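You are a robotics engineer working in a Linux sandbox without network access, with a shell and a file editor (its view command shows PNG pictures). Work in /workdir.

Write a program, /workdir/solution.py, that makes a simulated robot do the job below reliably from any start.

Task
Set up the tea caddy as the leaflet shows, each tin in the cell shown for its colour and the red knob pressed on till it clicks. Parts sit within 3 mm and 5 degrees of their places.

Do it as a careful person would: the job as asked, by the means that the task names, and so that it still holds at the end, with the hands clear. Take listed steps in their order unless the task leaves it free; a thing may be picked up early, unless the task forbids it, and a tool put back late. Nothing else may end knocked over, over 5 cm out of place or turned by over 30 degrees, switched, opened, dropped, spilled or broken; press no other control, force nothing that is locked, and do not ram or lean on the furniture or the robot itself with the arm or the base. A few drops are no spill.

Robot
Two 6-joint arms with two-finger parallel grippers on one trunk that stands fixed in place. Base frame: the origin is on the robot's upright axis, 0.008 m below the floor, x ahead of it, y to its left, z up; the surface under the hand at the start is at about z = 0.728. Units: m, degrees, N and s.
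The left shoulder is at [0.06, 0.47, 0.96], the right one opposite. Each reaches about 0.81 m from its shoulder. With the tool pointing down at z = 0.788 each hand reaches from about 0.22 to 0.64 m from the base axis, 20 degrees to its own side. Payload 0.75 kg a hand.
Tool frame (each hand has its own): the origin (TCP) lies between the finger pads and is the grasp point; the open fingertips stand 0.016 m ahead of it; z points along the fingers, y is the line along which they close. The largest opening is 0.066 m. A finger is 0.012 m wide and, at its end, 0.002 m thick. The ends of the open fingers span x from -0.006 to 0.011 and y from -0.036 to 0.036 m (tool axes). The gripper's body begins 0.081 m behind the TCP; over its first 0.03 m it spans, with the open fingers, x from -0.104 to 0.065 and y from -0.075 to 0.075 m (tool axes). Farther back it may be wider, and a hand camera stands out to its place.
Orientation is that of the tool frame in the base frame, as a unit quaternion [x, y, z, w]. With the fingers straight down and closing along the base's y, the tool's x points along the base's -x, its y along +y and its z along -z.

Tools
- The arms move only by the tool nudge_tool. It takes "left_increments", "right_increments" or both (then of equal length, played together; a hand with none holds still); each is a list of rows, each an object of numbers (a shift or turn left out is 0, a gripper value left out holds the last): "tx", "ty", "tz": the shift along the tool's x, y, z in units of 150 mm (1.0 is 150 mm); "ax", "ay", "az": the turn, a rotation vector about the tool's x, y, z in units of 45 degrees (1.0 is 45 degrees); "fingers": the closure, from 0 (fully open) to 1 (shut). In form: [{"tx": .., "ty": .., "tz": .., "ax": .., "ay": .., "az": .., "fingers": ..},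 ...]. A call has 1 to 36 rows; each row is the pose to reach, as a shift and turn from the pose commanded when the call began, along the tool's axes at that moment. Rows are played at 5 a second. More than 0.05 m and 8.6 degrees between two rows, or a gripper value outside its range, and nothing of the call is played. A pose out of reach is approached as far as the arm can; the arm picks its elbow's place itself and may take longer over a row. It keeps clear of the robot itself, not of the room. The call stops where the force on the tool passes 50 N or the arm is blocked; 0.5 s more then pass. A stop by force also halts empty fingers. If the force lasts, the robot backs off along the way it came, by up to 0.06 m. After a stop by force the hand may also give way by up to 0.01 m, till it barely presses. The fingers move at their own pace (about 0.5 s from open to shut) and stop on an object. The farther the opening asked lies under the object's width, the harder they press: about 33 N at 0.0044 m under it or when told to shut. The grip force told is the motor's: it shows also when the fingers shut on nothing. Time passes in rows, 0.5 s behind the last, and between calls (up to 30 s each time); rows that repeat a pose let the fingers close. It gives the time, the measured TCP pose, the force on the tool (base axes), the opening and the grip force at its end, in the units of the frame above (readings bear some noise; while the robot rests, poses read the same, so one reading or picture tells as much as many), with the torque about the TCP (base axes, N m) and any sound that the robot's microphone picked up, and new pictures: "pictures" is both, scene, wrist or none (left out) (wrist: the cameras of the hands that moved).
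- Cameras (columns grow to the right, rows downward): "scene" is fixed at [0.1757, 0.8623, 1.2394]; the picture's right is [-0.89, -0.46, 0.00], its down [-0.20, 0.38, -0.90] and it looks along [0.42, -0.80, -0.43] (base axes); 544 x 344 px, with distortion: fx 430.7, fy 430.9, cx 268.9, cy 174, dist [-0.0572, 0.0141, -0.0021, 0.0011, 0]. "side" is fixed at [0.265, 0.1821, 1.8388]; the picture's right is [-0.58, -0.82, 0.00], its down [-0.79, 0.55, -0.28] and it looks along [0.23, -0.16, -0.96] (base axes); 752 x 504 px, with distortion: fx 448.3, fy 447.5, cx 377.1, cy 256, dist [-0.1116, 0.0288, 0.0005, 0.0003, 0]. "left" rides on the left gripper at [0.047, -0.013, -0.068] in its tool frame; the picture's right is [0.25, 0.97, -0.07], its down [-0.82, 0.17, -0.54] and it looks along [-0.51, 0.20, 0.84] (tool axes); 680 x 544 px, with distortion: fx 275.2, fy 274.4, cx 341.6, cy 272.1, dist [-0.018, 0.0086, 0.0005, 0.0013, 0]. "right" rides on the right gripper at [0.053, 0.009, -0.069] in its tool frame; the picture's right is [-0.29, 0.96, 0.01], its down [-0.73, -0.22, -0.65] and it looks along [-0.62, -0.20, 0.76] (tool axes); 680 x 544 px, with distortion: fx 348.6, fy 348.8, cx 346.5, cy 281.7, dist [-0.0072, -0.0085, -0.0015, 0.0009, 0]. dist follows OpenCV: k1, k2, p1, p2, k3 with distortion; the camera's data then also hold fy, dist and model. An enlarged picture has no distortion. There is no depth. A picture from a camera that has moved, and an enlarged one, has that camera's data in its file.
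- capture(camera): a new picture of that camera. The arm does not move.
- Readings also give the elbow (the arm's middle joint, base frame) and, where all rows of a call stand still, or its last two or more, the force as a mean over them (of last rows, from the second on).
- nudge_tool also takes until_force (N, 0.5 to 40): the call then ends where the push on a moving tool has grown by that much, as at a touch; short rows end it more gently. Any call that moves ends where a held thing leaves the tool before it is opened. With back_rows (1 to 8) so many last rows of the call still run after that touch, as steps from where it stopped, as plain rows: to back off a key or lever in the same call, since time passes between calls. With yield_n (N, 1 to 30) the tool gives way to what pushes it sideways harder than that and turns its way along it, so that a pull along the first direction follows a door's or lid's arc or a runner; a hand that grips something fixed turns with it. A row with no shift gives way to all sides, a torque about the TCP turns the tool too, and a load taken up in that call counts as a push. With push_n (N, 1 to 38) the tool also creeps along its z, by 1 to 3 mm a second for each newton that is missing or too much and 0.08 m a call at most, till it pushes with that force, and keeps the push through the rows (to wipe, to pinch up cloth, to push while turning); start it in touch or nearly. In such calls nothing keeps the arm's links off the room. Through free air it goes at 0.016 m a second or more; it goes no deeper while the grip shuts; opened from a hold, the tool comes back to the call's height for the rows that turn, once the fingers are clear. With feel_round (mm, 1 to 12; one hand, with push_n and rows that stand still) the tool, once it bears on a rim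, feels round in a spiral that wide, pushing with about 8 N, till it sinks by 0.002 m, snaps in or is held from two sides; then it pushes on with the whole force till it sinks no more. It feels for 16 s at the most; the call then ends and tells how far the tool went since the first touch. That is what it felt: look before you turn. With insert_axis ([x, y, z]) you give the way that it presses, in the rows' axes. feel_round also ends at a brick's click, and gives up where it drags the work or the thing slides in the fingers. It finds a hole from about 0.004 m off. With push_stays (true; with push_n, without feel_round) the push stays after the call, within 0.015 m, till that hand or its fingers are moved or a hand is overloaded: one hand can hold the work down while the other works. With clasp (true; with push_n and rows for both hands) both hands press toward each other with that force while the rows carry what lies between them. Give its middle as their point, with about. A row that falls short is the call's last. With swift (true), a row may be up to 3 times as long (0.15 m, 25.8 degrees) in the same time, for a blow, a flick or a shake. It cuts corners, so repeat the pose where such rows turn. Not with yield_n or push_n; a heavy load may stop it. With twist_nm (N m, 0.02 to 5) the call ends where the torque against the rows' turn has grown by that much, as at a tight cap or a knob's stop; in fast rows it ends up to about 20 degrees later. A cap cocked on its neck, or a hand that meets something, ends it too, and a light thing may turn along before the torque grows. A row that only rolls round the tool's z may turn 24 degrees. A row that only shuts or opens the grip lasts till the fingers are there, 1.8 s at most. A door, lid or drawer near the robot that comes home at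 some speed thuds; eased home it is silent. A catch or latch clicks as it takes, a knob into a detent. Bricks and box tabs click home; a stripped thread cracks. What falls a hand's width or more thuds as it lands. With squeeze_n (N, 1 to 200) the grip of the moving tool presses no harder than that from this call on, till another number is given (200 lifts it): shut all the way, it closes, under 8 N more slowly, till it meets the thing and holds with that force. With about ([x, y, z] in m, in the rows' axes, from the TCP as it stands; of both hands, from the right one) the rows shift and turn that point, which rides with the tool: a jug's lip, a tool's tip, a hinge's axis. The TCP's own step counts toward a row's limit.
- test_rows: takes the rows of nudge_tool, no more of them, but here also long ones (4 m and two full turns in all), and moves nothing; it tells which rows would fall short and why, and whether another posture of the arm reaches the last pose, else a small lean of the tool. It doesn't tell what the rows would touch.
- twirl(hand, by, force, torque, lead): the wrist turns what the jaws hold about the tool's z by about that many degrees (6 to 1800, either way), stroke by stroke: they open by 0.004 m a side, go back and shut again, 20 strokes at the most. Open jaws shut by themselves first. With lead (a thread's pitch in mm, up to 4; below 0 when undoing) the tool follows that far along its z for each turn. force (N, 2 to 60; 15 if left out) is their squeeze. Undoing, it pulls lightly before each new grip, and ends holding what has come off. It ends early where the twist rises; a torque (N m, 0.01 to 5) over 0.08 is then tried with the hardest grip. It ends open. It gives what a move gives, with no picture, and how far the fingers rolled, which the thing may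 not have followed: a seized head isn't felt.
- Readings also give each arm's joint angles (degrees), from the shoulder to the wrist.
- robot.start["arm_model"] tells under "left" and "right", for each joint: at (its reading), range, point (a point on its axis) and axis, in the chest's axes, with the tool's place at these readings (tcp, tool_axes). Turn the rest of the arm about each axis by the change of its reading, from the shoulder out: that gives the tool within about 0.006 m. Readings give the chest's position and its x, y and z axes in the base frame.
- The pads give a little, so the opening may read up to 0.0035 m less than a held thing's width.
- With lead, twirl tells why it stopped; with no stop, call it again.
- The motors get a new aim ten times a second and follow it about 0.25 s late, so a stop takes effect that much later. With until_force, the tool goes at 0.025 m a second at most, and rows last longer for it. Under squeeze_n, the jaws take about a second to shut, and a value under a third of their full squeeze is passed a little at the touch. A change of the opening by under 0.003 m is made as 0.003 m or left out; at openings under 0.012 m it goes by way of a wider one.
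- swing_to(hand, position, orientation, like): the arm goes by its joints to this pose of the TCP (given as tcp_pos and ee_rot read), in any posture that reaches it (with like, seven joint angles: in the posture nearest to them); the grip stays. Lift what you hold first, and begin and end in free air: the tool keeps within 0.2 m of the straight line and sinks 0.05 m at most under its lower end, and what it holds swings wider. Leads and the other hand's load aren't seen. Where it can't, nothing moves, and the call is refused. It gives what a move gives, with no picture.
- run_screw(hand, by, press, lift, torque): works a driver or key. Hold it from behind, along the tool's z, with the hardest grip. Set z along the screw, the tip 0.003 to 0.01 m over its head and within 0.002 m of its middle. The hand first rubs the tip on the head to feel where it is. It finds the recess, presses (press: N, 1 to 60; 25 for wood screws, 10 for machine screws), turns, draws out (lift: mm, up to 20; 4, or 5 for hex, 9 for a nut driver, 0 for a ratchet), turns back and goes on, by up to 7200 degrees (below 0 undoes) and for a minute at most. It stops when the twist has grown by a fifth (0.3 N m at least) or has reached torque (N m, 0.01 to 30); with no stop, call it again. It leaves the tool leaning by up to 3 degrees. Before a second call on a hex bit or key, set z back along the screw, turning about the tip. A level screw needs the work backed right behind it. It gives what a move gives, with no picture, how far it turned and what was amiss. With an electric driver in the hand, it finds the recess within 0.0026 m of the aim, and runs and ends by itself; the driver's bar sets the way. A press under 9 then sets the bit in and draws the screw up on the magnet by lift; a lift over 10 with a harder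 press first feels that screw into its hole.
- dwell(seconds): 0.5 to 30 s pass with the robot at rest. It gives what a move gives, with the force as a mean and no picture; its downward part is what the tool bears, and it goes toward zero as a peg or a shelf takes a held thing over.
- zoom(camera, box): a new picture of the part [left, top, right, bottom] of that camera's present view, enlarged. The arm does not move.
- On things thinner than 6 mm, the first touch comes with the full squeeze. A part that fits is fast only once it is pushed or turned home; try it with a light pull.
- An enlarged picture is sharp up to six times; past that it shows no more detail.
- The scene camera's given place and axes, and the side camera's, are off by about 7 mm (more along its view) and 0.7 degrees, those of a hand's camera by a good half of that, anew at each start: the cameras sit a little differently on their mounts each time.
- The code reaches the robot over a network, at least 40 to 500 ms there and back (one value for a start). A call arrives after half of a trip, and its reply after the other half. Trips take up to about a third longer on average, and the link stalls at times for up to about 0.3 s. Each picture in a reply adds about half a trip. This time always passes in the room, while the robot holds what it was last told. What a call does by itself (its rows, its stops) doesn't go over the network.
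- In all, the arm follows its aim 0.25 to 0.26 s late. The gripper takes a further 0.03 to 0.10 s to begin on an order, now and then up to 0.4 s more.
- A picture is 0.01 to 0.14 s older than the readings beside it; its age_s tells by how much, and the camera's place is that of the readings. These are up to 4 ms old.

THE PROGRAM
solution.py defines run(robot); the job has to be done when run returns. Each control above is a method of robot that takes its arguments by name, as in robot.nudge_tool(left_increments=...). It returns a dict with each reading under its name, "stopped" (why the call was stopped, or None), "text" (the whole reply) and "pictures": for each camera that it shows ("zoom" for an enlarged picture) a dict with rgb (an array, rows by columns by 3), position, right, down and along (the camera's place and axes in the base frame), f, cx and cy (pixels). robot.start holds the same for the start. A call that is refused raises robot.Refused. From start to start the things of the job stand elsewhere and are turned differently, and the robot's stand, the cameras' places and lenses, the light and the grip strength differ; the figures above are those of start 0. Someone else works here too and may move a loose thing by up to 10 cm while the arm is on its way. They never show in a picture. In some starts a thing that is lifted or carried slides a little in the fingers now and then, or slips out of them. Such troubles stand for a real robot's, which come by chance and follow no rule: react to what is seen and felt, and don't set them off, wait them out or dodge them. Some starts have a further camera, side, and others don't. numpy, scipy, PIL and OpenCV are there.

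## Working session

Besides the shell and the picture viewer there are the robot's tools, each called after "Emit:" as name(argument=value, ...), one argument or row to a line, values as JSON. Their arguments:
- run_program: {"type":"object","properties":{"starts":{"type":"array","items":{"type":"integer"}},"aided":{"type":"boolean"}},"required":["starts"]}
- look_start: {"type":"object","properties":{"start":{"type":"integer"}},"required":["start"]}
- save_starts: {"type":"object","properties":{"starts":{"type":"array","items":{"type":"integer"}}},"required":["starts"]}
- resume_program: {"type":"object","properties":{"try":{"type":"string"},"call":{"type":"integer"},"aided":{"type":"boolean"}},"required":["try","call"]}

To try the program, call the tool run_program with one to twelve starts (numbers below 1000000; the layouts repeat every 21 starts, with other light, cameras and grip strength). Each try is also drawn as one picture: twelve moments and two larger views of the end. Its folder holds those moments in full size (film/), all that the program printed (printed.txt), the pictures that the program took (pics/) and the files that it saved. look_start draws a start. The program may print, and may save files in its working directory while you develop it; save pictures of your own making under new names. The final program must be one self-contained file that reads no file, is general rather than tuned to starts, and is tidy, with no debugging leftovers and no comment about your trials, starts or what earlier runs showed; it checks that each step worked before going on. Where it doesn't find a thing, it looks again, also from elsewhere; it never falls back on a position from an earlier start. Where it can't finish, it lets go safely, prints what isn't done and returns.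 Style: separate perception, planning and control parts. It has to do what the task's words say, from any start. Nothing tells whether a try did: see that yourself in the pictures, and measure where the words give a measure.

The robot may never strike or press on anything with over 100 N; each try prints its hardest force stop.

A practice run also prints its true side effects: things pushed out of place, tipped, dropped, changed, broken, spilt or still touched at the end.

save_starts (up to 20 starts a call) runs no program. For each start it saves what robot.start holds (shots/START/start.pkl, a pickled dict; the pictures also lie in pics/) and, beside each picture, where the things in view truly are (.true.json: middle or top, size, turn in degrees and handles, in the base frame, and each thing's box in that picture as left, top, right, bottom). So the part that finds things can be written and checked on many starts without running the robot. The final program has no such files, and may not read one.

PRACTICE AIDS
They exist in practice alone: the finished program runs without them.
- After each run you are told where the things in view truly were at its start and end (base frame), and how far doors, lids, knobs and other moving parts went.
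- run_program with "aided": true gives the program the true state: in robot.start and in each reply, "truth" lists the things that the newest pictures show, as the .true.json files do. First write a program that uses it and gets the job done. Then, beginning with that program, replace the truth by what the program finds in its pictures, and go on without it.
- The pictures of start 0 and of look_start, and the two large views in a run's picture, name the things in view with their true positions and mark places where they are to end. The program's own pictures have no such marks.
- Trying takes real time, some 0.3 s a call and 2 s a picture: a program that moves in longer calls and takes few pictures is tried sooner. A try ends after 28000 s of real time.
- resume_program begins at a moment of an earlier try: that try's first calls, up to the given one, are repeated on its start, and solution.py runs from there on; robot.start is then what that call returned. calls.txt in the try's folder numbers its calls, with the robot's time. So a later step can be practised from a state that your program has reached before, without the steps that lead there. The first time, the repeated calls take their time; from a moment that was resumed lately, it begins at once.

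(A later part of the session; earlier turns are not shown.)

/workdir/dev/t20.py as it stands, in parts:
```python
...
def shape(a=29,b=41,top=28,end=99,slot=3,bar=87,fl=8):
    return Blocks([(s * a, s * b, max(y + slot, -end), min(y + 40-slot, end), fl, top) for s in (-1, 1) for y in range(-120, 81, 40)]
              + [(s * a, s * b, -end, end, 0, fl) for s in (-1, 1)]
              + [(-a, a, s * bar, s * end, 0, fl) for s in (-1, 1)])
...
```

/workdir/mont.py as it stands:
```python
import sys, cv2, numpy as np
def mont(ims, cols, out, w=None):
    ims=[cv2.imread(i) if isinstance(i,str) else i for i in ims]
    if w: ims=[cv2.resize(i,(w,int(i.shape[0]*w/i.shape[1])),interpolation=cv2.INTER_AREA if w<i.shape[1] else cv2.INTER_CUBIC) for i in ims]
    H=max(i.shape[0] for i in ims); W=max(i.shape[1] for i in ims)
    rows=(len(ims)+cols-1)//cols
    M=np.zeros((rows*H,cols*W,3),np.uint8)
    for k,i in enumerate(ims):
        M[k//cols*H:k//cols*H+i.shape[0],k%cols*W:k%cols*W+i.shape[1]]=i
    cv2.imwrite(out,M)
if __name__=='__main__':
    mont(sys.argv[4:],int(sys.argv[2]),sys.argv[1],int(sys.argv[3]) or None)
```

Emit:
run_program(
  starts=[0,2,3,5,6,8,9,10],
)

```text
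start 0: the program ran to its end; ended at 953 s after 672 calls; force stops 0; side effects: none; picture: runs/028_start0/film.png
truly, at the start (base frame, m): tea caddy middle [0.593, -0.031, 0.812], turned -86.0 degrees; short divider middle [0.392, 0.352, 0.76], turned -93.0 degrees; short divider middle [0.435, 0.35, 0.76], turned -93.0 degrees; short divider middle [0.477, 0.348, 0.76], turned -93.0 degrees; long divider middle [0.52, 0.346, 0.76], turned -93.0 degrees; tea menu card middle [0.562, 0.344, 0.798], turned -93.0 degrees; assam tea tin middle [0.436, -0.408, 0.774], turned -80.0 degrees; green tea tin middle [0.694, -0.243, 0.774], turned -101.0 degrees; chamomile tea tin middle [0.569, -0.23, 0.774], turned -109.0 degrees; mint tea tin middle [0.544, -0.38, 0.774], turned -92.0 degrees; rooibos tea tin middle [0.514, -0.31, 0.774], turned -72.0 degrees; berry tea tin middle [0.353, -0.251, 0.774], turned -64.0 degrees; jasmine tea tin middle [0.63, -0.431, 0.774], turned -91.0 degrees; chai tea tin middle [0.68, -0.339, 0.774], turned -92.0 degrees; caddy handle middle [0.407, 0.02, 0.754], turned 167.0 degrees; handle knob middle [0.484, -0.215, 0.739], turned -127.0 degrees
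truly, at the end (base frame, m): tea caddy middle [0.281, 0.038, 0.812], turned -90.0 degrees; short divider middle [0.276, -0.031, 0.76], turned 0.0 degrees; short divider middle [0.275, 0.038, 0.76], turned 0.0 degrees; short divider middle [0.276, 0.107, 0.76], turned 0.0 degrees; long divider middle [0.275, 0.037, 0.76], turned -90.0 degrees; tea menu card middle [0.356, 0.038, 0.821], turned -90.0 degrees; assam tea tin middle [0.241, 0.143, 0.782], turned -50.0 degrees; green tea tin middle [0.242, 0.073, 0.782], turned -116.0 degrees; chamomile tea tin middle [0.241, 0.003, 0.782], turned -95.0 degrees; mint tea tin middle [0.242, -0.066, 0.782], turned -152.0 degrees; rooibos tea tin middle [0.311, 0.141, 0.782], turned -178.0 degrees; berry tea tin middle [0.31, 0.073, 0.782], turned 116.0 degrees; jasmine tea tin middle [0.309, 0.004, 0.782], turned -61.0 degrees; chai tea tin middle [0.309, -0.066, 0.782], turned 133.0 degrees; caddy handle middle [0.274, 0.034, 0.871], turned 180.0 degrees; handle knob middle [0.275, 0.207, 0.871], turned 0.0 degrees
340  caddy unseen. track<track_held<align<lower_tin<<genexpr><st| 414 no place from which to watch the red tin. post_watcher<lower_tin<<genexpr><stand_in| DONE 672

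start 2: the program ran to its end; ended at 890 s after 607 calls; force stops 0; side effects: none; picture: runs/028_start2/film.png
truly, at the start (base frame, m): tea caddy middle [0.6, 0.033, 0.803], turned -107.0 degrees; short divider middle [0.471, 0.421, 0.753], turned -105.0 degrees; short divider middle [0.511, 0.411, 0.753], turned -105.0 degrees; short divider middle [0.55, 0.4, 0.753], turned -105.0 degrees; long divider middle [0.589, 0.389, 0.753], turned -105.0 degrees; tea menu card middle [0.628, 0.378, 0.789], turned -105.0 degrees; assam tea tin middle [0.53, -0.171, 0.766], turned -107.0 degrees; green tea tin middle [0.571, -0.383, 0.766], turned -109.0 degrees; chamomile tea tin middle [0.439, -0.347, 0.766], turned -49.0 degrees; mint tea tin middle [0.726, -0.233, 0.766], turned -131.0 degrees; rooibos tea tin middle [0.747, -0.349, 0.766], turned -117.0 degrees; berry tea tin middle [0.631, -0.163, 0.766], turned -63.0 degrees; jasmine tea tin middle [0.437, -0.26, 0.766], turned -119.0 degrees; chai tea tin middle [0.557, -0.261, 0.766], turned -82.0 degrees; caddy handle middle [0.446, 0.045, 0.747], turned 176.0 degrees; handle knob middle [0.414, -0.19, 0.733], turned -103.0 degrees
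truly, at the end (base frame, m): tea caddy middle [0.297, 0.018, 0.802], turned -91.0 degrees; short divider middle [0.291, -0.048, 0.753], turned 0.0 degrees; short divider middle [0.291, 0.018, 0.753], turned 179.0 degrees; short divider middle [0.292, 0.085, 0.753], turned 179.0 degrees; long divider middle [0.291, 0.018, 0.753], turned 90.0 degrees; tea menu card middle [0.371, 0.017, 0.812], turned -91.0 degrees; assam tea tin middle [0.259, 0.117, 0.774], turned -78.0 degrees; green tea tin middle [0.258, 0.052, 0.774], turned -79.0 degrees; chamomile tea tin middle [0.259, -0.013, 0.774], turned -19.0 degrees; mint tea tin middle [0.393, -0.3, 0.766], turned 59.0 degrees; rooibos tea tin middle [0.325, 0.116, 0.774], turned -87.0 degrees; berry tea tin middle [0.325, 0.052, 0.774], turned -68.0 degrees; jasmine tea tin middle [0.324, -0.014, 0.774], turned -120.0 degrees; chai tea tin middle [0.324, -0.082, 0.774], turned 158.0 degrees; caddy handle middle [0.446, 0.045, 0.747], turned 176.0 degrees; handle knob middle [0.414, -0.19, 0.733], turned -103.0 degrees
410 stopped in row 7 (right hand): the held thing left the tool; the commanded pose is now the measured o play<follow<move_by<withdraw<fetch<lower_tin<| 410  red tin unseen. check_hold<recover| 521 stopped in row 9 (right hand): the held thing left the tool; the commanded pose is now the measured o play<follow<travel<hover<fetch<lower_tin<<gen| 521  teal tin unseen. check_hold<recover| 563 stopped in row 8 (right hand): the held thing left the tool; the commanded pose is now the measured o play<follow<travel<hover<fetch<lower_tin<<gen| 563  teal tin unseen. check_hold<recover| 587 a pose was out of reach. play<follow<travel<watch<post_watcher<lower_t| 590 a pose was out of reach. play<follow<travel<watch<post_watcher<lower_t|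 GAVE UP

start 3: the program ran to its end; ended at 541 s after 417 calls; force stops 0; side effects: none; picture: runs/028_start3/film.png
truly, at the start (base frame, m): tea caddy middle [0.598, 0.059, 0.79], turned -105.0 degrees; short divider middle [0.495, 0.379, 0.745], turned -82.0 degrees; short divider middle [0.533, 0.378, 0.745], turned -82.0 degrees; short divider middle [0.568, 0.4, 0.745], turned -82.0 degrees; long divider middle [0.607, 0.388, 0.745], turned -82.0 degrees; tea menu card middle [0.644, 0.393, 0.778], turned -82.0 degrees; assam tea tin middle [0.612, -0.118, 0.757], turned -117.0 degrees; green tea tin middle [0.391, -0.284, 0.757], turned -118.0 degrees; chamomile tea tin middle [0.484, -0.338, 0.757], turned -111.0 degrees; mint tea tin middle [0.523, -0.252, 0.757], turned -150.0 degrees; rooibos tea tin middle [0.471, -0.094, 0.757], turned -99.0 degrees; berry tea tin middle [0.613, -0.269, 0.757], turned -126.0 degrees; jasmine tea tin middle [0.637, -0.378, 0.757], turned -136.0 degrees; chai tea tin middle [0.344, -0.161, 0.757], turned -119.0 degrees; caddy handle middle [0.463, 0.111, 0.739], turned -7.0 degrees; handle knob middle [0.434, -0.161, 0.727], turned -106.0 degrees
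truly, at the end (base frame, m): tea caddy middle [0.3, 0.026, 0.79], turned -89.0 degrees; short divider middle [0.295, -0.035, 0.745], turned -179.0 degrees; short divider middle [0.295, 0.025, 0.745], turned 1.0 degrees; short divider middle [0.549, 0.139, 0.737], turned 1.0 degrees; long divider middle [0.61, 0.389, 0.745], turned -82.0 degrees; tea menu card middle [0.65, 0.394, 0.778], turned -82.0 degrees; assam tea tin middle [0.612, -0.118, 0.757], turned -117.0 degrees; green tea tin middle [0.391, -0.284, 0.757], turned -118.0 degrees; chamomile tea tin middle [0.484, -0.338, 0.757], turned -111.0 degrees; mint tea tin middle [0.523, -0.252, 0.757], turned -150.0 degrees; rooibos tea tin middle [0.471, -0.094, 0.757], turned -99.0 degrees; berry tea tin middle [0.613, -0.269, 0.757], turned -126.0 degrees; jasmine tea tin middle [0.637, -0.378, 0.757], turned -136.0 degrees; chai tea tin middle [0.444, -0.459, 0.757], turned -164.0 degrees; caddy handle middle [0.463, 0.111, 0.739], turned -7.0 degrees; handle knob middle [0.434, -0.161, 0.727], turned -106.0 degrees
271  short divider isn't down. slot_in| 401  short divider doesn't go in. insert<slot_in| 402 no grip for the short divider. slot_in| 402 no grip for the short divider. slot_in| 402 no grip for the short divider. slot_in| 402 no grip for the short divider. slot_in| GAVE UP

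start 5: the program ran to its end; ended at 293 s after 157 calls; force stops 0; side effects: none; picture: runs/028_start5/film.png
truly, at the start (base frame, m): tea caddy middle [0.595, 0.037, 0.805], turned -85.0 degrees; short divider middle [0.477, 0.41, 0.756], turned -97.0 degrees; short divider middle [0.516, 0.405, 0.756], turned -97.0 degrees; short divider middle [0.556, 0.395, 0.756], turned -96.0 degrees; long divider middle [0.596, 0.392, 0.756], turned -98.0 degrees; tea menu card middle [0.636, 0.39, 0.792], turned -97.0 degrees; assam tea tin middle [0.576, -0.336, 0.768], turned -106.0 degrees; green tea tin middle [0.69, -0.16, 0.768], turned -83.0 degrees; chamomile tea tin middle [0.703, -0.347, 0.768], turned -98.0 degrees; mint tea tin middle [0.605, -0.151, 0.768], turned -124.0 degrees; rooibos tea tin middle [0.52, -0.19, 0.768], turned -90.0 degrees; berry tea tin middle [0.47, -0.251, 0.768], turned -32.0 degrees; jasmine tea tin middle [0.385, -0.266, 0.768], turned -161.0 degrees; chai tea tin middle [0.542, -0.263, 0.768], turned -109.0 degrees; caddy handle middle [0.432, 0.097, 0.75], turned -2.0 degrees; handle knob middle [0.397, -0.116, 0.736], turned -109.0 degrees
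truly, at the end (base frame, m): tea caddy middle [0.286, 0.024, 0.805], turned -90.0 degrees; short divider middle [0.28, -0.042, 0.756], turned 180.0 degrees; short divider middle [0.28, 0.024, 0.756], turned 0.0 degrees; short divider middle [0.556, 0.395, 0.756], turned -97.0 degrees; long divider middle [0.596, 0.392, 0.756], turned -98.0 degrees; tea menu card middle [0.636, 0.39, 0.792], turned -97.0 degrees; assam tea tin middle [0.576, -0.336, 0.768], turned -106.0 degrees; green tea tin middle [0.69, -0.16, 0.768], turned -83.0 degrees; chamomile tea tin middle [0.703, -0.347, 0.768], turned -98.0 degrees; mint tea tin middle [0.605, -0.151, 0.768], turned -124.0 degrees; rooibos tea tin middle [0.52, -0.19, 0.768], turned -90.0 degrees; berry tea tin middle [0.47, -0.251, 0.768], turned -32.0 degrees; jasmine tea tin middle [0.385, -0.266, 0.768], turned -161.0 degrees; chai tea tin middle [0.542, -0.263, 0.768], turned -109.0 degrees; caddy handle middle [0.432, 0.097, 0.75], turned -2.0 degrees; handle knob middle [0.416, -0.119, 0.736], turned -109.0 degrees
152 stopped in row 4 (left hand): the held thing left the tool; the commanded pose is now the measured on play<feed<insert<slot_in| 153  short divider unseen. check_hold<recover| 155 no free way for the left hand. travel<look_from<retire<review<recover| 155 no grip for the short divider. slot_in| 155 no grip for the short divider. slot_in| 155 no grip for the short divider. slot_in| GAVE UP

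start 6: the program ran to its end; ended at 1085 s after 721 calls; force stops 0; side effects: none; picture: runs/028_start6/film.png
truly, at the start (base frame, m): tea caddy middle [0.565, -0.02, 0.805], turned -99.0 degrees; short divider middle [0.404, 0.379, 0.759], turned -117.0 degrees; short divider middle [0.439, 0.362, 0.759], turned -117.0 degrees; short divider middle [0.473, 0.344, 0.759], turned -117.0 degrees; long divider middle [0.508, 0.327, 0.759], turned -117.0 degrees; tea menu card middle [0.542, 0.31, 0.793], turned -117.0 degrees; assam tea tin middle [0.347, -0.175, 0.771], turned -133.0 degrees; green tea tin middle [0.63, -0.3, 0.771], turned -49.0 degrees; chamomile tea tin middle [0.712, -0.195, 0.771], turned -31.0 degrees; mint tea tin middle [0.525, -0.331, 0.771], turned -112.0 degrees; rooibos tea tin middle [0.649, -0.236, 0.771], turned -80.0 degrees; berry tea tin middle [0.613, -0.376, 0.771], turned -86.0 degrees; jasmine tea tin middle [0.454, -0.314, 0.771], turned -98.0 degrees; chai tea tin middle [0.724, -0.335, 0.771], turned -79.0 degrees; caddy handle middle [0.432, 0.038, 0.753], turned -7.0 degrees; handle knob middle [0.398, -0.194, 0.74], turned -94.0 degrees
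truly, at the end (base frame, m): tea caddy middle [0.282, 0.022, 0.805], turned -89.0 degrees; short divider middle [0.278, -0.041, 0.759], turned 1.0 degrees; short divider middle [0.277, 0.022, 0.759], turned -179.0 degrees; short divider middle [0.276, 0.084, 0.759], turned -179.0 degrees; long divider middle [0.276, 0.022, 0.759], turned -89.0 degrees; tea menu card middle [0.35, 0.024, 0.814], turned -89.0 degrees; assam tea tin middle [0.245, 0.116, 0.778], turned 63.0 degrees; green tea tin middle [0.246, 0.054, 0.778], turned -19.0 degrees; chamomile tea tin middle [0.247, -0.01, 0.778], turned 105.0 degrees; mint tea tin middle [0.246, -0.073, 0.778], turned -171.0 degrees; rooibos tea tin middle [0.305, 0.116, 0.778], turned -95.0 degrees; berry tea tin middle [0.307, 0.054, 0.778], turned -71.0 degrees; jasmine tea tin middle [0.309, -0.007, 0.778], turned -83.0 degrees; chai tea tin middle [0.308, -0.071, 0.778], turned -138.0 degrees; caddy handle middle [0.276, 0.019, 0.859], turned -179.0 degrees; handle knob middle [0.274, 0.175, 0.859], turned 1.0 degrees
DONE 721

start 8: the program ran to its end; ended at 1015 s after 772 calls; force stops 0; side effects: none; picture: runs/028_start8/film.png
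truly, at the start (base frame, m): tea caddy middle [0.622, 0.097, 0.792], turned -103.0 degrees; short divider middle [0.49, 0.427, 0.742], turned -106.0 degrees; short divider middle [0.53, 0.42, 0.742], turned -106.0 degrees; short divider middle [0.57, 0.409, 0.742], turned -106.0 degrees; long divider middle [0.609, 0.397, 0.742], turned -106.0 degrees; tea menu card middle [0.648, 0.386, 0.779], turned -106.0 degrees; assam tea tin middle [0.635, -0.176, 0.755], turned -114.0 degrees; green tea tin middle [0.561, -0.371, 0.755], turned -126.0 degrees; chamomile tea tin middle [0.431, -0.365, 0.755], turned -81.0 degrees; mint tea tin middle [0.433, -0.249, 0.755], turned -101.0 degrees; rooibos tea tin middle [0.725, -0.152, 0.755], turned -72.0 degrees; berry tea tin middle [0.737, -0.247, 0.755], turned -76.0 degrees; jasmine tea tin middle [0.549, -0.249, 0.755], turned -123.0 degrees; chai tea tin middle [0.624, -0.247, 0.755], turned -89.0 degrees; caddy handle middle [0.468, 0.136, 0.736], turned 177.0 degrees; handle knob middle [0.57, -0.154, 0.722], turned -85.0 degrees
truly, at the end (base frame, m): tea caddy middle [0.307, 0.022, 0.792], turned -90.0 degrees; short divider middle [0.302, -0.044, 0.742], turned -180.0 degrees; short divider middle [0.301, 0.022, 0.742], turned -180.0 degrees; short divider middle [0.301, 0.089, 0.742], turned -180.0 degrees; long divider middle [0.302, 0.022, 0.742], turned -90.0 degrees; tea menu card middle [0.379, 0.023, 0.801], turned -90.0 degrees; assam tea tin middle [0.269, 0.123, 0.763], turned -83.0 degrees; green tea tin middle [0.56, -0.372, 0.755], turned -128.0 degrees; chamomile tea tin middle [0.431, -0.365, 0.755], turned -81.0 degrees; mint tea tin middle [0.433, -0.249, 0.755], turned -101.0 degrees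; rooibos tea tin middle [0.335, 0.123, 0.763], turned 16.0 degrees; berry tea tin middle [0.333, 0.056, 0.763], turned -76.0 degrees; jasmine tea tin middle [0.335, -0.011, 0.763], turned -123.0 degrees; chai tea tin middle [0.335, -0.077, 0.763], turned 92.0 degrees; caddy handle middle [0.468, 0.136, 0.736], turned 177.0 degrees; handle knob middle [0.57, -0.154, 0.722], turned -85.0 degrees
237  long divider isn't down. slot_in| 273  long divider isn't down. slot_in| 308  long divider isn't down. slot_in| 339  long divider isn't down. slot_in| 769 stopped in row 7 (right hand): the held thing left the tool; the commanded pose is now the measured o play<follow<move_by<withdraw<fetch<lower_tin<| 769  green tin unseen. check_hold<recover| 770 no free way for the left hand. travel<look_from<retire<review<recover| 770  right hand can't get at the green tin. plan_access<plan_small<lower_tin<<genexpr><st| 770  right hand can't get at the green tin. plan_access<plan_small<lower_tin<<genexpr><st| 770  right hand can't get at the green tin. plan_access<plan_small<lower_tin<<genexpr><st| GAVE UP

start 9: the program ran to its end; ended at 1089 s after 754 calls; force stops 0; side effects: none; picture: runs/028_start9/film.png
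truly, at the start (base frame, m): tea caddy middle [0.579, -0.058, 0.797], turned -88.0 degrees; short divider middle [0.513, 0.28, 0.746], turned -74.0 degrees; short divider middle [0.554, 0.291, 0.746], turned -74.0 degrees; short divider middle [0.594, 0.303, 0.746], turned -74.0 degrees; long divider middle [0.634, 0.315, 0.746], turned -74.0 degrees; tea menu card middle [0.675, 0.326, 0.783], turned -74.0 degrees; assam tea tin middle [0.403, -0.461, 0.759], turned -131.0 degrees; green tea tin middle [0.663, -0.379, 0.759], turned -148.0 degrees; chamomile tea tin middle [0.36, -0.304, 0.759], turned -60.0 degrees; mint tea tin middle [0.569, -0.262, 0.759], turned -103.0 degrees; rooibos tea tin middle [0.444, -0.201, 0.759], turned -94.0 degrees; berry tea tin middle [0.487, -0.465, 0.759], turned -81.0 degrees; jasmine tea tin middle [0.72, -0.225, 0.759], turned -110.0 degrees; chai tea tin middle [0.52, -0.361, 0.759], turned -109.0 degrees; caddy handle middle [0.418, 0.016, 0.739], turned -169.0 degrees; handle knob middle [0.434, -0.285, 0.725], turned -94.0 degrees
truly, at the end (base frame, m): tea caddy middle [0.275, 0.0, 0.797], turned -90.0 degrees; short divider middle [0.269, -0.068, 0.746], turned 180.0 degrees; short divider middle [0.269, 0.0, 0.746], turned 0.0 degrees; short divider middle [0.269, 0.069, 0.746], turned 180.0 degrees; long divider middle [0.269, 0.001, 0.746], turned 90.0 degrees; tea menu card middle [0.348, -0.002, 0.806], turned -91.0 degrees; assam tea tin middle [0.236, 0.102, 0.767], turned 51.0 degrees; green tea tin middle [0.234, 0.035, 0.767], turned -28.0 degrees; chamomile tea tin middle [0.235, -0.034, 0.767], turned -30.0 degrees; mint tea tin middle [0.234, -0.103, 0.767], turned -164.0 degrees; rooibos tea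 tin middle [0.304, 0.102, 0.767], turned -65.0 degrees; berry tea tin middle [0.304, 0.034, 0.767], turned -51.0 degrees; jasmine tea tin middle [0.303, -0.034, 0.767], turned -110.0 degrees; chai tea tin middle [0.302, -0.103, 0.767], turned 146.0 degrees; caddy handle middle [0.268, -0.004, 0.855], turned 180.0 degrees; handle knob middle [0.269, 0.167, 0.855], turned 179.0 degrees
526  yellow tin unseen. track<reach_for<pick<fetch<lower_tin<<genexpr| DONE 754

start 10: the program ran to its end; ended at 898 s after 658 calls; force stops 0; side effects: none; picture: runs/028_start10/film.png
truly, at the start (base frame, m): tea caddy middle [0.558, 0.011, 0.8], turned -119.0 degrees; short divider middle [0.395, 0.334, 0.752], turned -83.0 degrees; short divider middle [0.434, 0.339, 0.752], turned -83.0 degrees; short divider middle [0.472, 0.344, 0.752], turned -83.0 degrees; long divider middle [0.511, 0.349, 0.752], turned -83.0 degrees; tea menu card middle [0.55, 0.354, 0.787], turned -83.0 degrees; assam tea tin middle [0.67, -0.401, 0.765], turned -102.0 degrees; green tea tin middle [0.499, -0.416, 0.765], turned -111.0 degrees; chamomile tea tin middle [0.515, -0.206, 0.765], turned -66.0 degrees; mint tea tin middle [0.392, -0.436, 0.765], turned -91.0 degrees; rooibos tea tin middle [0.341, -0.201, 0.765], turned -129.0 degrees; berry tea tin middle [0.509, -0.309, 0.765], turned -57.0 degrees; jasmine tea tin middle [0.656, -0.235, 0.765], turned -112.0 degrees; chai tea tin middle [0.601, -0.322, 0.765], turned -68.0 degrees; caddy handle middle [0.412, 0.067, 0.746], turned 164.0 degrees; handle knob middle [0.423, -0.188, 0.733], turned -114.0 degrees
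truly, at the end (base frame, m): tea caddy middle [0.273, 0.186, 0.8], turned -91.0 degrees; short divider middle [0.267, 0.122, 0.752], turned 179.0 degrees; short divider middle [0.268, 0.185, 0.752], turned -1.0 degrees; short divider middle [0.269, 0.249, 0.752], turned -1.0 degrees; long divider middle [0.268, 0.185, 0.752], turned -91.0 degrees; tea menu card middle [0.344, 0.183, 0.808], turned -91.0 degrees; assam tea tin middle [0.237, 0.284, 0.772], turned -12.0 degrees; green tea tin middle [0.237, 0.217, 0.772], turned 23.0 degrees; chamomile tea tin middle [0.237, 0.155, 0.772], turned -52.0 degrees; mint tea tin middle [0.235, 0.09, 0.772], turned -138.0 degrees; rooibos tea tin middle [0.301, 0.284, 0.772], turned -174.0 degrees; berry tea tin middle [0.301, 0.216, 0.772], turned -46.0 degrees; jasmine tea tin middle [0.299, 0.152, 0.772], turned -83.0 degrees; chai tea tin middle [0.298, 0.089, 0.772], turned -174.0 degrees; caddy handle middle [0.444, -0.461, 0.734], turned 177.0 degrees; handle knob middle [0.423, -0.188, 0.733], turned -114.0 degrees
639  caddy unseen. track<track_held<align<insert<lead_through<th| 646 re is no room for the caddy. work_place<bring_caddy<prepare| 646 re is no room for the caddy. work_place<bring_caddy<prepare| 646 re is no room for the caddy. work_place<bring_caddy<prepare| 646 re is no room for the caddy. work_place<bring_caddy<prepare| 646 re is no room for the caddy. work_place<bring_caddy<prepare| GAVE UP
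```

```bash
cd /workdir && awk '$1>=214 && $1<=238' runs/028_start8/log.txt | cut -c1-175 | sed 's/| hand.*//' ; grep SEATED runs/028_start8/log.txt
```

```text
214 293s    . travel r 41 [412.5 -40.8 860.7] over [0.7 -1.4 -7.4] w 65.7 F [1.1 1.1 0.7]
216 293s   fit track_held | caddy 266 0.79 [0.8 -0.1 -0.0 -0.0 -0.0 -0.0] | long divider 85 0.82 [-2.3 -0.1 -5.0 0.1 4.3 -0.1] 
217 298s    . settle l 20 [298.0 42.8 821.8] over [-0.1 2.7 -6.8] w 4.2 F [-0.7 -0.2 1.0]
217 298s   settle 1 [0.5 -0.0 0.7] [-0.0 0.2 0.1]
219 298s   fit track_held | caddy 195 0.82 [-0.3 0.1 0.0 0.0 0.0 -0.1] | long divider 121 0.52 [-0.1 0.1 0.0 0.1 -0.2 0.1] 
220 299s    . settle l 2 [297.7 43.0 817.0] over [-1.6 1.9 -7.1] w 4.2 F [0.4 0.2 1.5]
220 299s   settle 1 [0.2 0.2 0.2] [-0.0 0.1 -0.2]
221 300s    . feed l 2 [297.9 43.3 812.0] over [-1.8 1.0 -5.7] w 4.2 F [-1.0 0.8 1.0]
222 301s    . feed l 3 [298.2 42.3 805.5] over [-2.5 2.3 -6.7] w 4.2 F [-0.5 0.1 0.7]
223 303s    . feed l 3 [298.0 43.7 796.3] over [-2.5 1.2 -6.9] w 4.2 F [-0.5 0.3 0.7]
224 304s    . feed l 4 [297.5 43.5 783.9] over [-2.4 -0.2 -5.7] w 4.2 F [-1.9 1.8 0.5]
225 305s    . feed l 4 [298.1 42.0 771.2] over [-2.7 0.7 -5.3] w 4.2 F [-0.4 0.5 1.2]
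226 306s    . feed l 3 [298.4 42.0 768.6] over [-4.4 2.3 -10.2] w 4.2 F [0.1 -2.8 11.2]
227 307s    . feed l 2 [297.5 43.7 767.2] over [-1.3 3.6 -7.1] w 4.2 F [1.1 -4.9 5.5]
228 308s    . feed l 2 [297.5 43.7 767.2] over [-2.3 -1.5 -7.0] w 4.2 F [-1.7 3.2 6.1]
229 309s    . feed l 2 [297.0 44.2 766.7] over [-1.7 4.6 -7.9] w 4.2 F [1.5 -4.0 5.2]
229 309s   feed 9 [-0.2 1.8 1.2]
230 310s    . ease l 2 [297.0 44.4 766.7] over [0.9 -0.5 1.9] w 4.2 F [-0.1 -0.3 -0.9]
232 310s   fit track_held | caddy 209 0.60 [-2.5 0.2 0.0 -0.0 -0.0 -0.1] | long divider 78 0.67 [5.6 0.3 1.9 -0.3 -2.5 0.7] 
232 310s   feed 0 [0.1 -6.6 0.3]
232 310s LET_GO left caddy
233 312s    . grip l 2 [297.4 42.9 766.4] over [0.4 0.4 2.0] w 12.9 F [0.5 -2.6 -1.0]
235 314s    . move_by l 7 [297.5 42.5 813.5] over [2.6 -2.4 8.8] w 12.9 F [-0.4 0.3 -3.0]
237 314s   fit leave_seated | caddy 325 0.79 [-0.5 0.2 -0.0 -0.0 -0.0 0.0] | long divider 70 0.61 [0.3 -0.1 1.3 -0.0 -1.7 0.3] 
237 314s SEATED long divider [0.3 -0.1 1.3 -0.0 -1.7 0.3]
237 314s PRINT 237 Trouble: the long divider isn't down. slot_in
237 314s RECOVER
238 319s    . move_by l 17 [297.9 44.4 935.4] over [0.1 -2.7 9.3] w 12.9 F [0.8 -0.8 -1.3]
238 319s SLOT_IN long divider
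103 151s SEATED short divider [0.2 -0.3 -1.7 -0.0 -0.3 -0.1]
153 210s SEATED short divider [0.1 0.3 -2.0 0.1 0.6 -0.1]
201 259s SEATED short divider [-0.2 -0.3 -1.4 0.3 -0.3 0.0]
237 314s SEATED long divider [0.3 -0.1 1.3 -0.0 -1.7 0.3]
273 362s SEATED long divider [0.3 -0.5 0.8 0.1 -1.3 -0.0]
308 404s SEATED long divider [0.4 -0.0 1.3 -0.0 -1.5 -0.2]
339 442s SEATED long divider [0.2 0.2 1.3 -0.1 -1.6 -0.1]
371 482s SEATED long divider [0.3 0.4 -0.6 -0.3 -0.1 0.0]
424 542s SEATED card [-0.0 0.1 1.2 0.5 -0.5 0.3]
493 652s SEATED orange tin [2.5 -0.7 -0.1 -0.1 0.2 0.0]
529 688s SEATED orange tin [4.2 -0.9 -0.1 -0.1 0.2 -0.0]
569 728s SEATED orange tin [0.1 2.9 -0.2 -0.2 0.2 0.0]
599 757s SEATED orange tin [0.7 -0.0 -0.1 -0.1 0.2 -0.0]
629 796s SEATED purple tin [-1.0 1.4 -0.1 -0.1 0.3 -0.0]
660 843s SEATED white tin [-1.0 -0.4 0.6 -0.1 -0.0 0.0]
691 887s SEATED black tin [1.1 -1.7 0.2 -0.2 -0.0 -0.0]
721 922s SEATED black tin [0.4 0.1 0.1 0.2 -0.1 0.0]
759 976s SEATED red tin [1.1 -0.8 0.1 0.1 0.0 -0.0]
```

```bash
cd /workdir && grep -E "SEATED|  feed|PRINT|SLOT|TAKE" runs/028_start3/log.txt | cut -c1-100 | tr '\n' ';' | sed 's/  */ /g'
```

```text
40 77s TAKE right black tin;48 91s feed 3 [1.6 -0.2 2.9];89 152s SLOT_IN short divider;97 167s TAKE left short divider;121 201s feed 10 [-0.9 0.9 0.8];125 202s feed 0 [-1.7 -0.3 -1.8];131 207s SEATED short divider [-0.2 -0.2 -1.4 0.4 -0.9 0.0];132 210s SLOT_IN short divider;139 220s TAKE left short divider;160 249s feed 5 [2.8 -3.4 44.1];173 262s feed 6 [0.5 0.4 0.7];177 263s feed 0 [0.8 -0.2 -2.7];183 269s SEATED short divider [-0.7 0.3 -0.7 -0.0 -0.1 -0.0];184 271s SLOT_IN short divider;195 286s TAKE left short divider;220 318s feed 11 [0.5 0.2 29.4];261 363s feed 33 [1.0 -0.4 0.6];265 364s feed 0 [1.0 -0.1 0.1];271 370s SEATED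 short divider [-0.0 0.0 3.9 -0.0 -0.2 -0.4];271 370s PRINT 271 Trouble: the short divider isn't down. slot_in;272 372s SLOT_IN short divider;282 384s TAKE left short divider;305 408s feed 9 [0.4 -1.6 15.0];332 438s feed 17 [0.7 0.4 10.5];355 464s feed 13 [1.3 0.5 12.0];370 480s feed 8 [0.7 -0.8 31.3];385 495s feed 8 [0.3 -0.6 32.7];401 511s feed 6 [0.8 0.9 34.5];401 511s PRINT 401 Trouble: the short divider doesn't go in. insert<slot_in;402 513s SLOT_IN short divider;402 513s PRINT 402 Trouble: no grip for the short divider. slot_in;402 513s SLOT_IN short divider;402 513s PRINT 402 Trouble: no grip for the short divider. slot_in;402 513s SLOT_IN short divider;402 513s PRINT 402 Trouble: no grip for the short divider. slot_in;402 513s SLOT_IN short divider;402 513s PRINT 402 Trouble: no grip for the short divider. slot_in;412 528s feed 9 [3.4 -3.2 10.5];
```

```bash
cd /workdir && awk '$1>=186 && $1<=250' runs/028_start3/log.txt | cut -c1-175 | sed 's/| hand.*//; s/  */ /g' | awk 'NR<36 || NR%3==0'; ls runs/028_start3 | grep fit_0[12] | tr '\n' ' '
```

```text
186 277s . travel l 16 [573.5 346.9 804.3] over [0.9 -0.9 -3.9] w 12.6 F [-4.0 3.1 1.3]
187 277s fit reach_for | short divider 47 0.57 [-0.1 1.8 0.4 0.0 -0.0 0.6] 
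188 278s . settle l 2 [576.3 345.6 804.8] over [-0.7 -3.6 -4.1] w 12.6 F [-6.0 1.8 0.8]
188 278s settle 1 [1.1 1.1 0.1] [-0.0 0.0 0.1]
189 280s . settle l 8 [573.8 344.6 765.0] over [-4.2 -1.2 -8.8] w 12.6 F [1.5 0.1 2.2]
189 280s settle 1 [-1.4 0.1 0.3] [0.2 -0.1 0.1]
190 280s fit reach_for | short divider 37 0.46 [0.1 0.1 -0.1 -0.2 0.0 -0.0] 
191 282s . settle l 2 [574.5 343.3 764.3] over [0.4 -1.7 -4.4] w 12.6 F [-6.9 2.1 1.7]
192 283s . settle l 2 [575.0 343.1 764.0] over [0.7 1.3 -3.9] w 12.6 F [-4.9 1.8 1.4]
193 284s . settle l 2 [575.0 343.1 764.0] over [1.2 2.1 -3.5] w 12.6 F [-3.7 0.5 1.2]
194 285s . settle l 2 [574.9 343.5 763.9] over [1.7 2.4 -3.0] w 12.6 F [-3.4 1.5 0.6]
195 286s . settle l 2 [575.2 343.5 764.7] over [1.9 3.0 -3.5] w 12.6 F [-5.8 1.8 1.2]
195 286s settle 5 [-0.1 -1.0 0.1] [-0.1 0.0 0.2]
195 286s TAKE left short divider
196 287s . grip l 2 [576.0 343.2 764.9] over [1.1 3.3 -3.7] w 3.6 F [-6.0 1.9 2.2]
197 289s . move_by l 6 [579.5 343.3 805.1] over [2.5 1.7 10.8] w 3.6 F [1.5 -0.6 -1.4]
198 295s . travel l 26 [332.0 84.2 830.8] over [-3.8 -0.1 -10.6] w 3.6 F [1.2 -0.6 0.8]
198 295s WATCH right
199 299s . travel r 14 [127.9 83.4 920.1] over [-1.4 2.2 -2.5] w 65.0 F [-0.1 -6.1 -1.0]
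202 299s fit track_held | caddy 342 0.95 [-0.7 -0.5 0.0 -0.0 0.0 -0.1] | short divider 151 0.61 [-2.2 0.2 -3.7 -0.2 -2.9 -0.2] 
203 301s . settle l 4 [338.9 82.9 815.6] over [0.2 0.4 -4.3] w 3.6 F [-3.0 3.8 0.0]
204 302s . settle l 2 [336.5 82.8 818.5] over [-1.7 -2.2 5.1] w 3.6 F [3.2 -3.1 -1.9]
204 302s settle 2 [-0.4 0.3 1.2] [0.2 -0.0 0.0]
207 302s fit track_held | caddy 352 0.95 [-0.3 0.3 -0.0 -0.0 0.0 0.1] | short divider 206 0.49 [-3.1 -0.1 0.6 -0.1 1.2 0.2] 
208 305s . settle l 3 [338.8 84.0 810.8] over [-2.6 -1.2 -4.5] w 3.6 F [-1.1 0.8 0.9]
209 306s . settle l 2 [339.4 83.0 813.3] over [-0.8 -3.5 6.5] w 3.6 F [2.4 -2.8 -2.7]
209 306s settle 2 [0.1 0.5 0.2] [-0.0 0.0 0.0]
210 307s . feed l 2 [339.9 83.2 811.2] over [-3.2 -1.4 -7.1] w 3.6 F [-0.5 2.2 0.3]
211 308s . feed l 3 [339.6 82.1 806.2] over [-5.1 0.1 -7.4] w 3.6 F [-0.5 0.7 1.3]
212 310s . feed l 3 [339.5 81.4 801.2] over [-5.0 1.2 -10.3] w 3.7 F [1.7 0.5 5.0]
213 311s . feed l 2 [339.6 81.8 800.2] over [-1.9 2.0 -7.7] w 3.7 F [-1.7 1.6 3.8]
214 312s . feed l 2 [339.9 82.0 798.7] over [-5.0 1.1 -7.9] w 3.7 F [-0.2 0.4 2.6]
215 313s . feed l 2 [340.0 82.2 798.4] over [-5.3 1.2 -10.7] w 3.6 F [1.8 -0.8 4.5]
216 314s . feed l 2 [339.9 82.6 797.0] over [-1.7 2.0 -7.2] w 3.7 F [1.3 -1.1 3.7]
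217 315s . feed l 2 [339.6 82.8 796.6] over [-3.9 0.3 -8.7] w 3.6 F [-1.7 2.8 4.8]
218 316s . feed l 2 [339.6 82.8 796.3] over [-1.8 2.4 -8.3] w 3.6 F [-0.9 2.0 3.5]
220 318s feed 11 [0.5 0.2 29.4]
222 321s settle 2 [-0.2 0.7 0.5] [-0.1 0.0 0.1]
227 325s . settle l 2 [339.7 81.5 812.7] over [2.8 1.7 5.3] w 3.6 F [2.6 -4.2 -0.9]
229 327s . feed l 2 [338.8 84.0 806.6] over [-1.6 -0.8 -4.4] w 3.6 F [-2.0 2.3 0.6]
232 330s . feed l 2 [340.7 82.5 801.1] over [-0.9 -2.5 -5.8] w 3.7 F [-2.9 3.4 3.4]
235 334s . feed l 2 [340.9 82.0 797.2] over [-1.7 3.4 -7.1] w 3.7 F [1.1 -0.4 4.4]
238 337s . feed l 2 [341.4 82.4 794.6] over [-2.7 3.4 -8.8] w 3.7 F [-0.6 0.5 3.7]
241 341s . feed l 2 [342.2 83.0 788.7] over [-1.9 2.9 -7.7] w 3.7 F [0.2 -0.4 2.6]
244 344s . feed l 2 [342.4 84.0 784.2] over [-1.8 1.7 -6.1] w 3.6 F [-2.1 4.1 3.7]
247 348s . feed l 2 [341.9 85.0 781.4] over [-6.7 -0.2 -8.1] w 3.6 F [0.2 -0.2 1.0]
250 351s . feed l 2 [341.1 82.0 778.3] over [-7.0 0.5 -8.2] w 3.7 F [0.8 -0.2 2.7]
fit_0104.jpg fit_0109.jpg fit_0125.jpg fit_0131.jpg fit_0135.jpg fit_0139.jpg fit_0146.jpg fit_0150.jpg fit_0164.jpg fit_0177.jpg fit_0183.jpg fit_0187.jpg fit_0190.jpg fit_0202.jpg fit_0207.jpg fit_0225.jpg fit_0265.jpg fit_0271.jpg fit_0274.jpg fit_0277.jpg fit_0289.jpg fit_0293.jpg 
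```

```bash
cd /workdir && python3 - <<'E'
import cv2,numpy as np
a=cv2.imread('runs/028_start3/fit_0207.jpg'); b=cv2.imread('runs/028_start3/fit_0271.jpg'); print(a.shape,b.shape)
W=a.shape[1]//3
from mont import mont
mont([a[:544,:680],a[:,2*W:],b[:544,:680],b[:,2*(b.shape[1]//3):]],2,'v/a.jpg',680)
E
```

```text
(545, 2040, 3) (545, 2040, 3)
```

View /workdir/v/a.jpg

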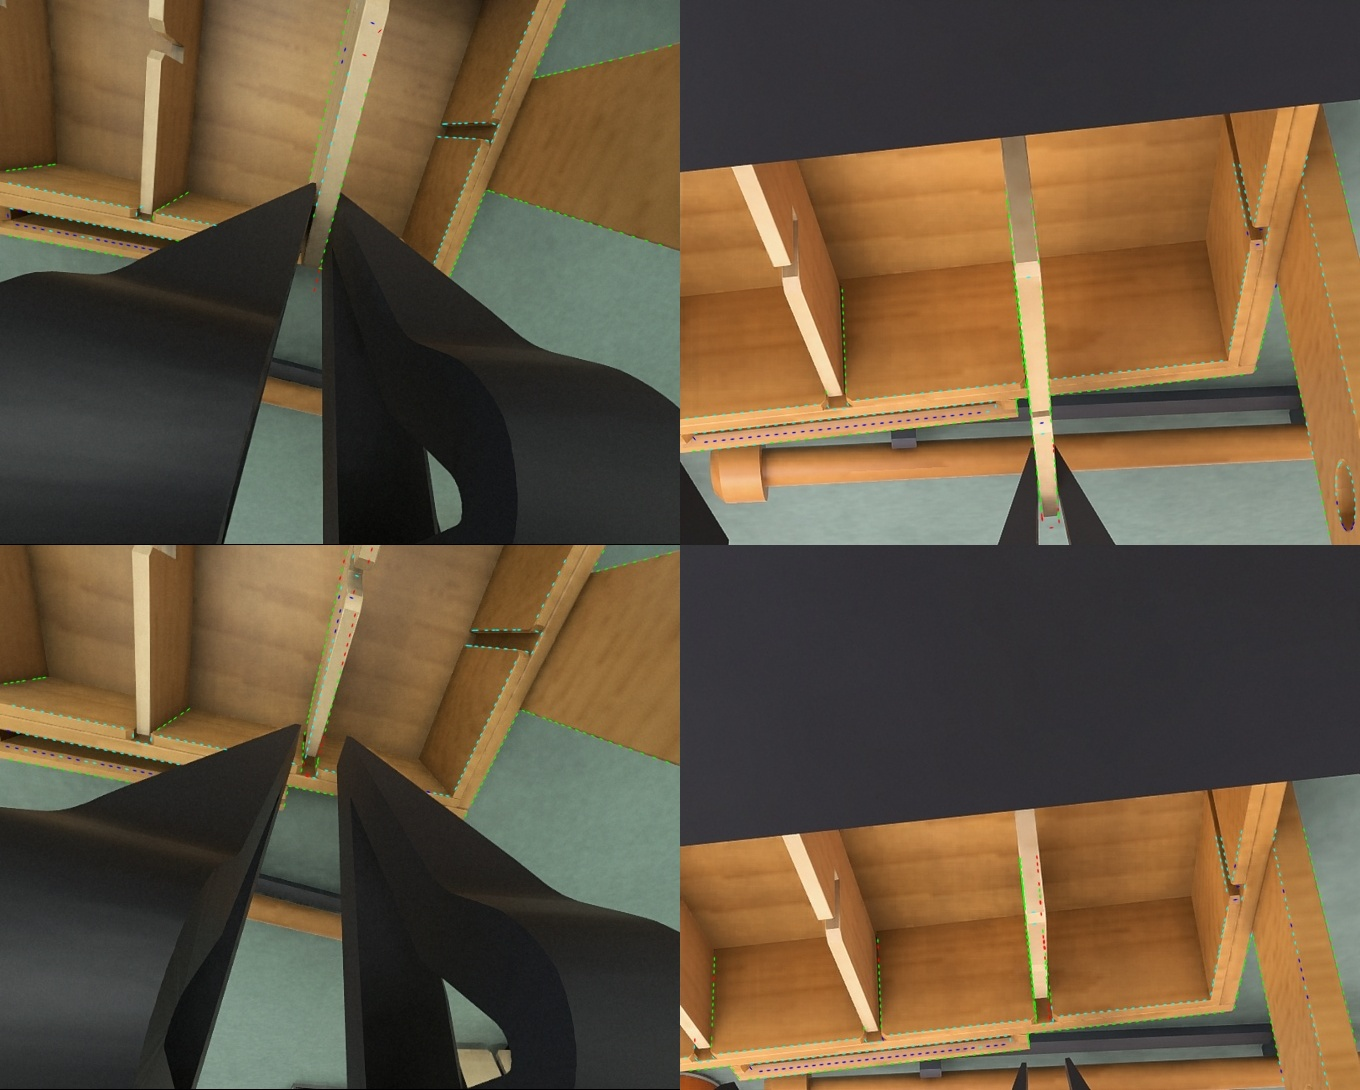

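```bash
cd /workdir && python3 mont.py v/a.jpg 1 1300 runs/028_start8/fit_0216.jpg runs/028_start8/fit_0237.jpg
```

```text
(no output)
```

View /workdir/v/a.jpg

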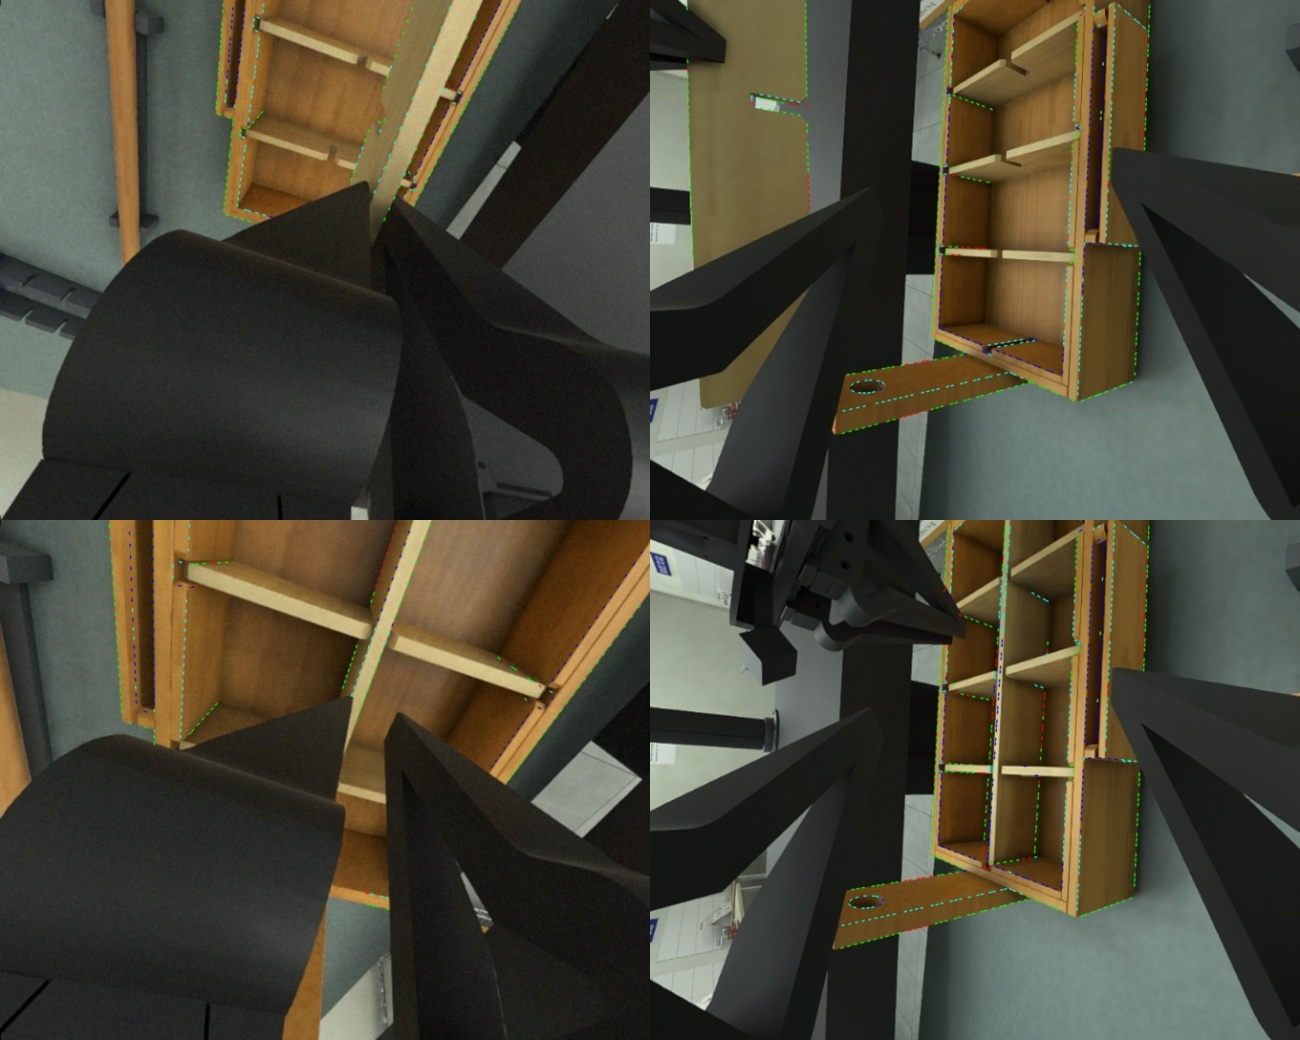

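```bash
cd /workdir && s() { awk -v a=$2 -v b=$3 '$1>=a && $1<=b' runs/028_start$1/log.txt | cut -c1-${4:-200} | sed 's/| hand.*//; s/  */ /g; s/over \[[^]]*\]//'; }; s 2 584 590 330; echo; s 10 628 647; echo; s 5 148 153 250; grep -h "found" runs/028_start{0,2,9}/log.txt | awk '$1>40'
```

```text
584 839s . travel r 46 [258.6 -69.1 915.0]  w 47.9 F [0.4 0.6 -0.4]
584 839s WATCH left
586 849s !! ["left hand out of reach, approached as far as the arm can: row 4 (row 4: the arm would meet the robot's body; short by 0.011 m and 2.0 degrees)"] [0.0342, -0.0328, 1.1811] [0.2568, -0.0787, 0.9174]
587 850s PRINT 587 Trouble: a pose was out of reach. play<follow<travel<watch<post_watcher<lower_t
587 850s RECOVER
587 850s STAND_IN teal tin
588 851s . travel r 2 [259.7 -70.5 913.9]  w 47.9 F [0.8 5.7 -2.2]
588 851s WATCH left
589 853s !! ["left hand out of reach, approached as far as the arm can: row 6 (row 6: the arm would meet the robot's body; short by 0.029 m and 1.0 degrees)"] [0.0253, -0.0654, 1.0709] [0.2582, -0.0806, 0.9154]
590 854s PRINT 590 Trouble: a pose was out of reach. play<follow<travel<watch<post_watcher<lower_t
590 854s GIVE_UP

628 848s . feed r 2 [265.1 -177.2 871.6]  w 14.0 F [1.2 -3.7 -0.8]
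629 849s . feed r 2 [265.2 -175.9 871.2]  w 14.0 F [-2.1 -6.0 1.7]
630 850s . feed r 2 [264.8 -172.8 870.9]  w 14.0 F [-2.2 -5.7 0.5]
631 851s . feed r 3 [265.7 -167.6 869.8]  w 14.0 F [-3.3 -5.1 -0.2]
632 852s . feed r 4 [265.2 -158.4 869.8]  w 14.0 F [-1.6 -5.4 -0.5]
633 854s . feed r 3 [265.5 -152.1 869.1]  w 14.0 F [-3.1 -5.1 0.5]
634 855s . feed r 2 [265.8 -152.1 870.2]  w 14.0 F [0.3 -1.0 -2.4]
635 856s . feed r 2 [265.7 -150.4 870.1]  w 14.0 F [-1.6 -3.5 -0.9]
635 856s feed 44 [0.4 -0.3 -0.4]
636 857s . ease r 2 [265.9 -150.4 870.1]  w 14.0 F [-0.2 -1.1 -0.5]
639 857s fit track_held | caddy 7 0.02 [-0.8 2.2 0.0 -0.0 -0.0 -0.6] | rod 176 0.73 [1.9 -0.2 0.6 -0.1 -1.1 0.0] 
639 857s fit track_held | caddy 8 0.02 [-3.1 5.2 -0.0 0.0 -0.0 0.2] | rod 183 0.73 [1.8 -0.2 1.0 -0.1 -1.1 0.0] 
639 857s PRINT 639 Trouble: the caddy isn't where it was expected. track<track_held<align<insert<lead_through<th
639 857s RECOVER
640 864s . move_by r 27 [265.0 -352.5 870.5]  w 14.0 F [1.5 0.6 -1.5]
640 864s REVIEW caddy
640 864s WATCH left
641 866s . travel l 8 [177.7 -3.2 1014.4]  w 66.1 F [1.2 -5.7 1.0]
642 866s WATCH left
643 869s . travel l 8 [196.6 109.0 1009.9]  w 66.1 F [1.0 -2.8 -0.8]
644 869s WATCH left
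645 873s . travel l 13 [356.0 114.2 996.4]  w 66.1 F [-2.8 1.1 -0.2]
646 873s gone ['caddy'] of 1
646 873s found caddy [262.5 186.6 723.6] [0.1 0.0 -90.9]
646 873s PRINT 646 Trouble: there is no room for the caddy. work_place<bring_caddy<prepare
646 873s RECOVER
646 873s PRINT 646 Trouble: there is no room for the caddy. work_place<bring_caddy<prepare
646 873s RECOVER
646 873s PRINT 646 Trouble: there is no room for the caddy. work_place<bring_caddy<prepare
646 873s RECOVER
646 873s PRINT 646 Trouble: there is no room for the caddy. work_place<bring_caddy<prepare
646 873s RECOVER
646 873s PRINT 646 Trouble: there is no room for the caddy. work_place<bring_caddy<prepare
646 873s GIVE_UP
647 880s . travel l 22 [340.1 329.4 1056.1]  w 66.1 F [2.7 -1.1 1.2]

148 274s . feed l 2 [307.5 22.1 821.5]  w 3.7 F [0.8 -0.3 1.3]
149 275s . feed l 3 [307.6 21.7 814.7]  w 3.7 F [-0.6 0.3 1.0]
150 276s . feed l 3 [308.1 22.8 805.0]  w 3.7 F [-0.2 0.3 0.7]
151 278s !! ['stopped in row 4 (left hand): the held thing left the tool; the commanded pose is now the measured one'] [0.3052, 0.025, 0.7936] [0.1936, -0.1372, 0.935]
152 279s PRINT 152 Trouble: stopped in row 4 (left hand): the held thing left the tool; the commanded pose is now the measured on play<feed<insert<slot_in
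152 279s RECOVER
153 282s . move_by l 8 [309.3 20.8 846.3]  w 0.0 F [-0.1 -0.1 -2.1]
153 282s PRINT 153 Trouble: the short divider isn't where it was expected. check_hold<recover
153 282s RECOVER
153 282s REVIEW short divider
417 580s   found red tin [534.8 -167.7 721.9] [0.0 -0.0 0.0]
528 739s   found teal tin [704.7 -263.8 744.5] [73.8 66.6 -73.4]
570 810s   found teal tin [559.2 -329.4 745.6] [110.7 29.9 -109.9]
533 759s   found yellow tin [436.7 -359.4 712.8] [0.0 -0.0 0.0]
```

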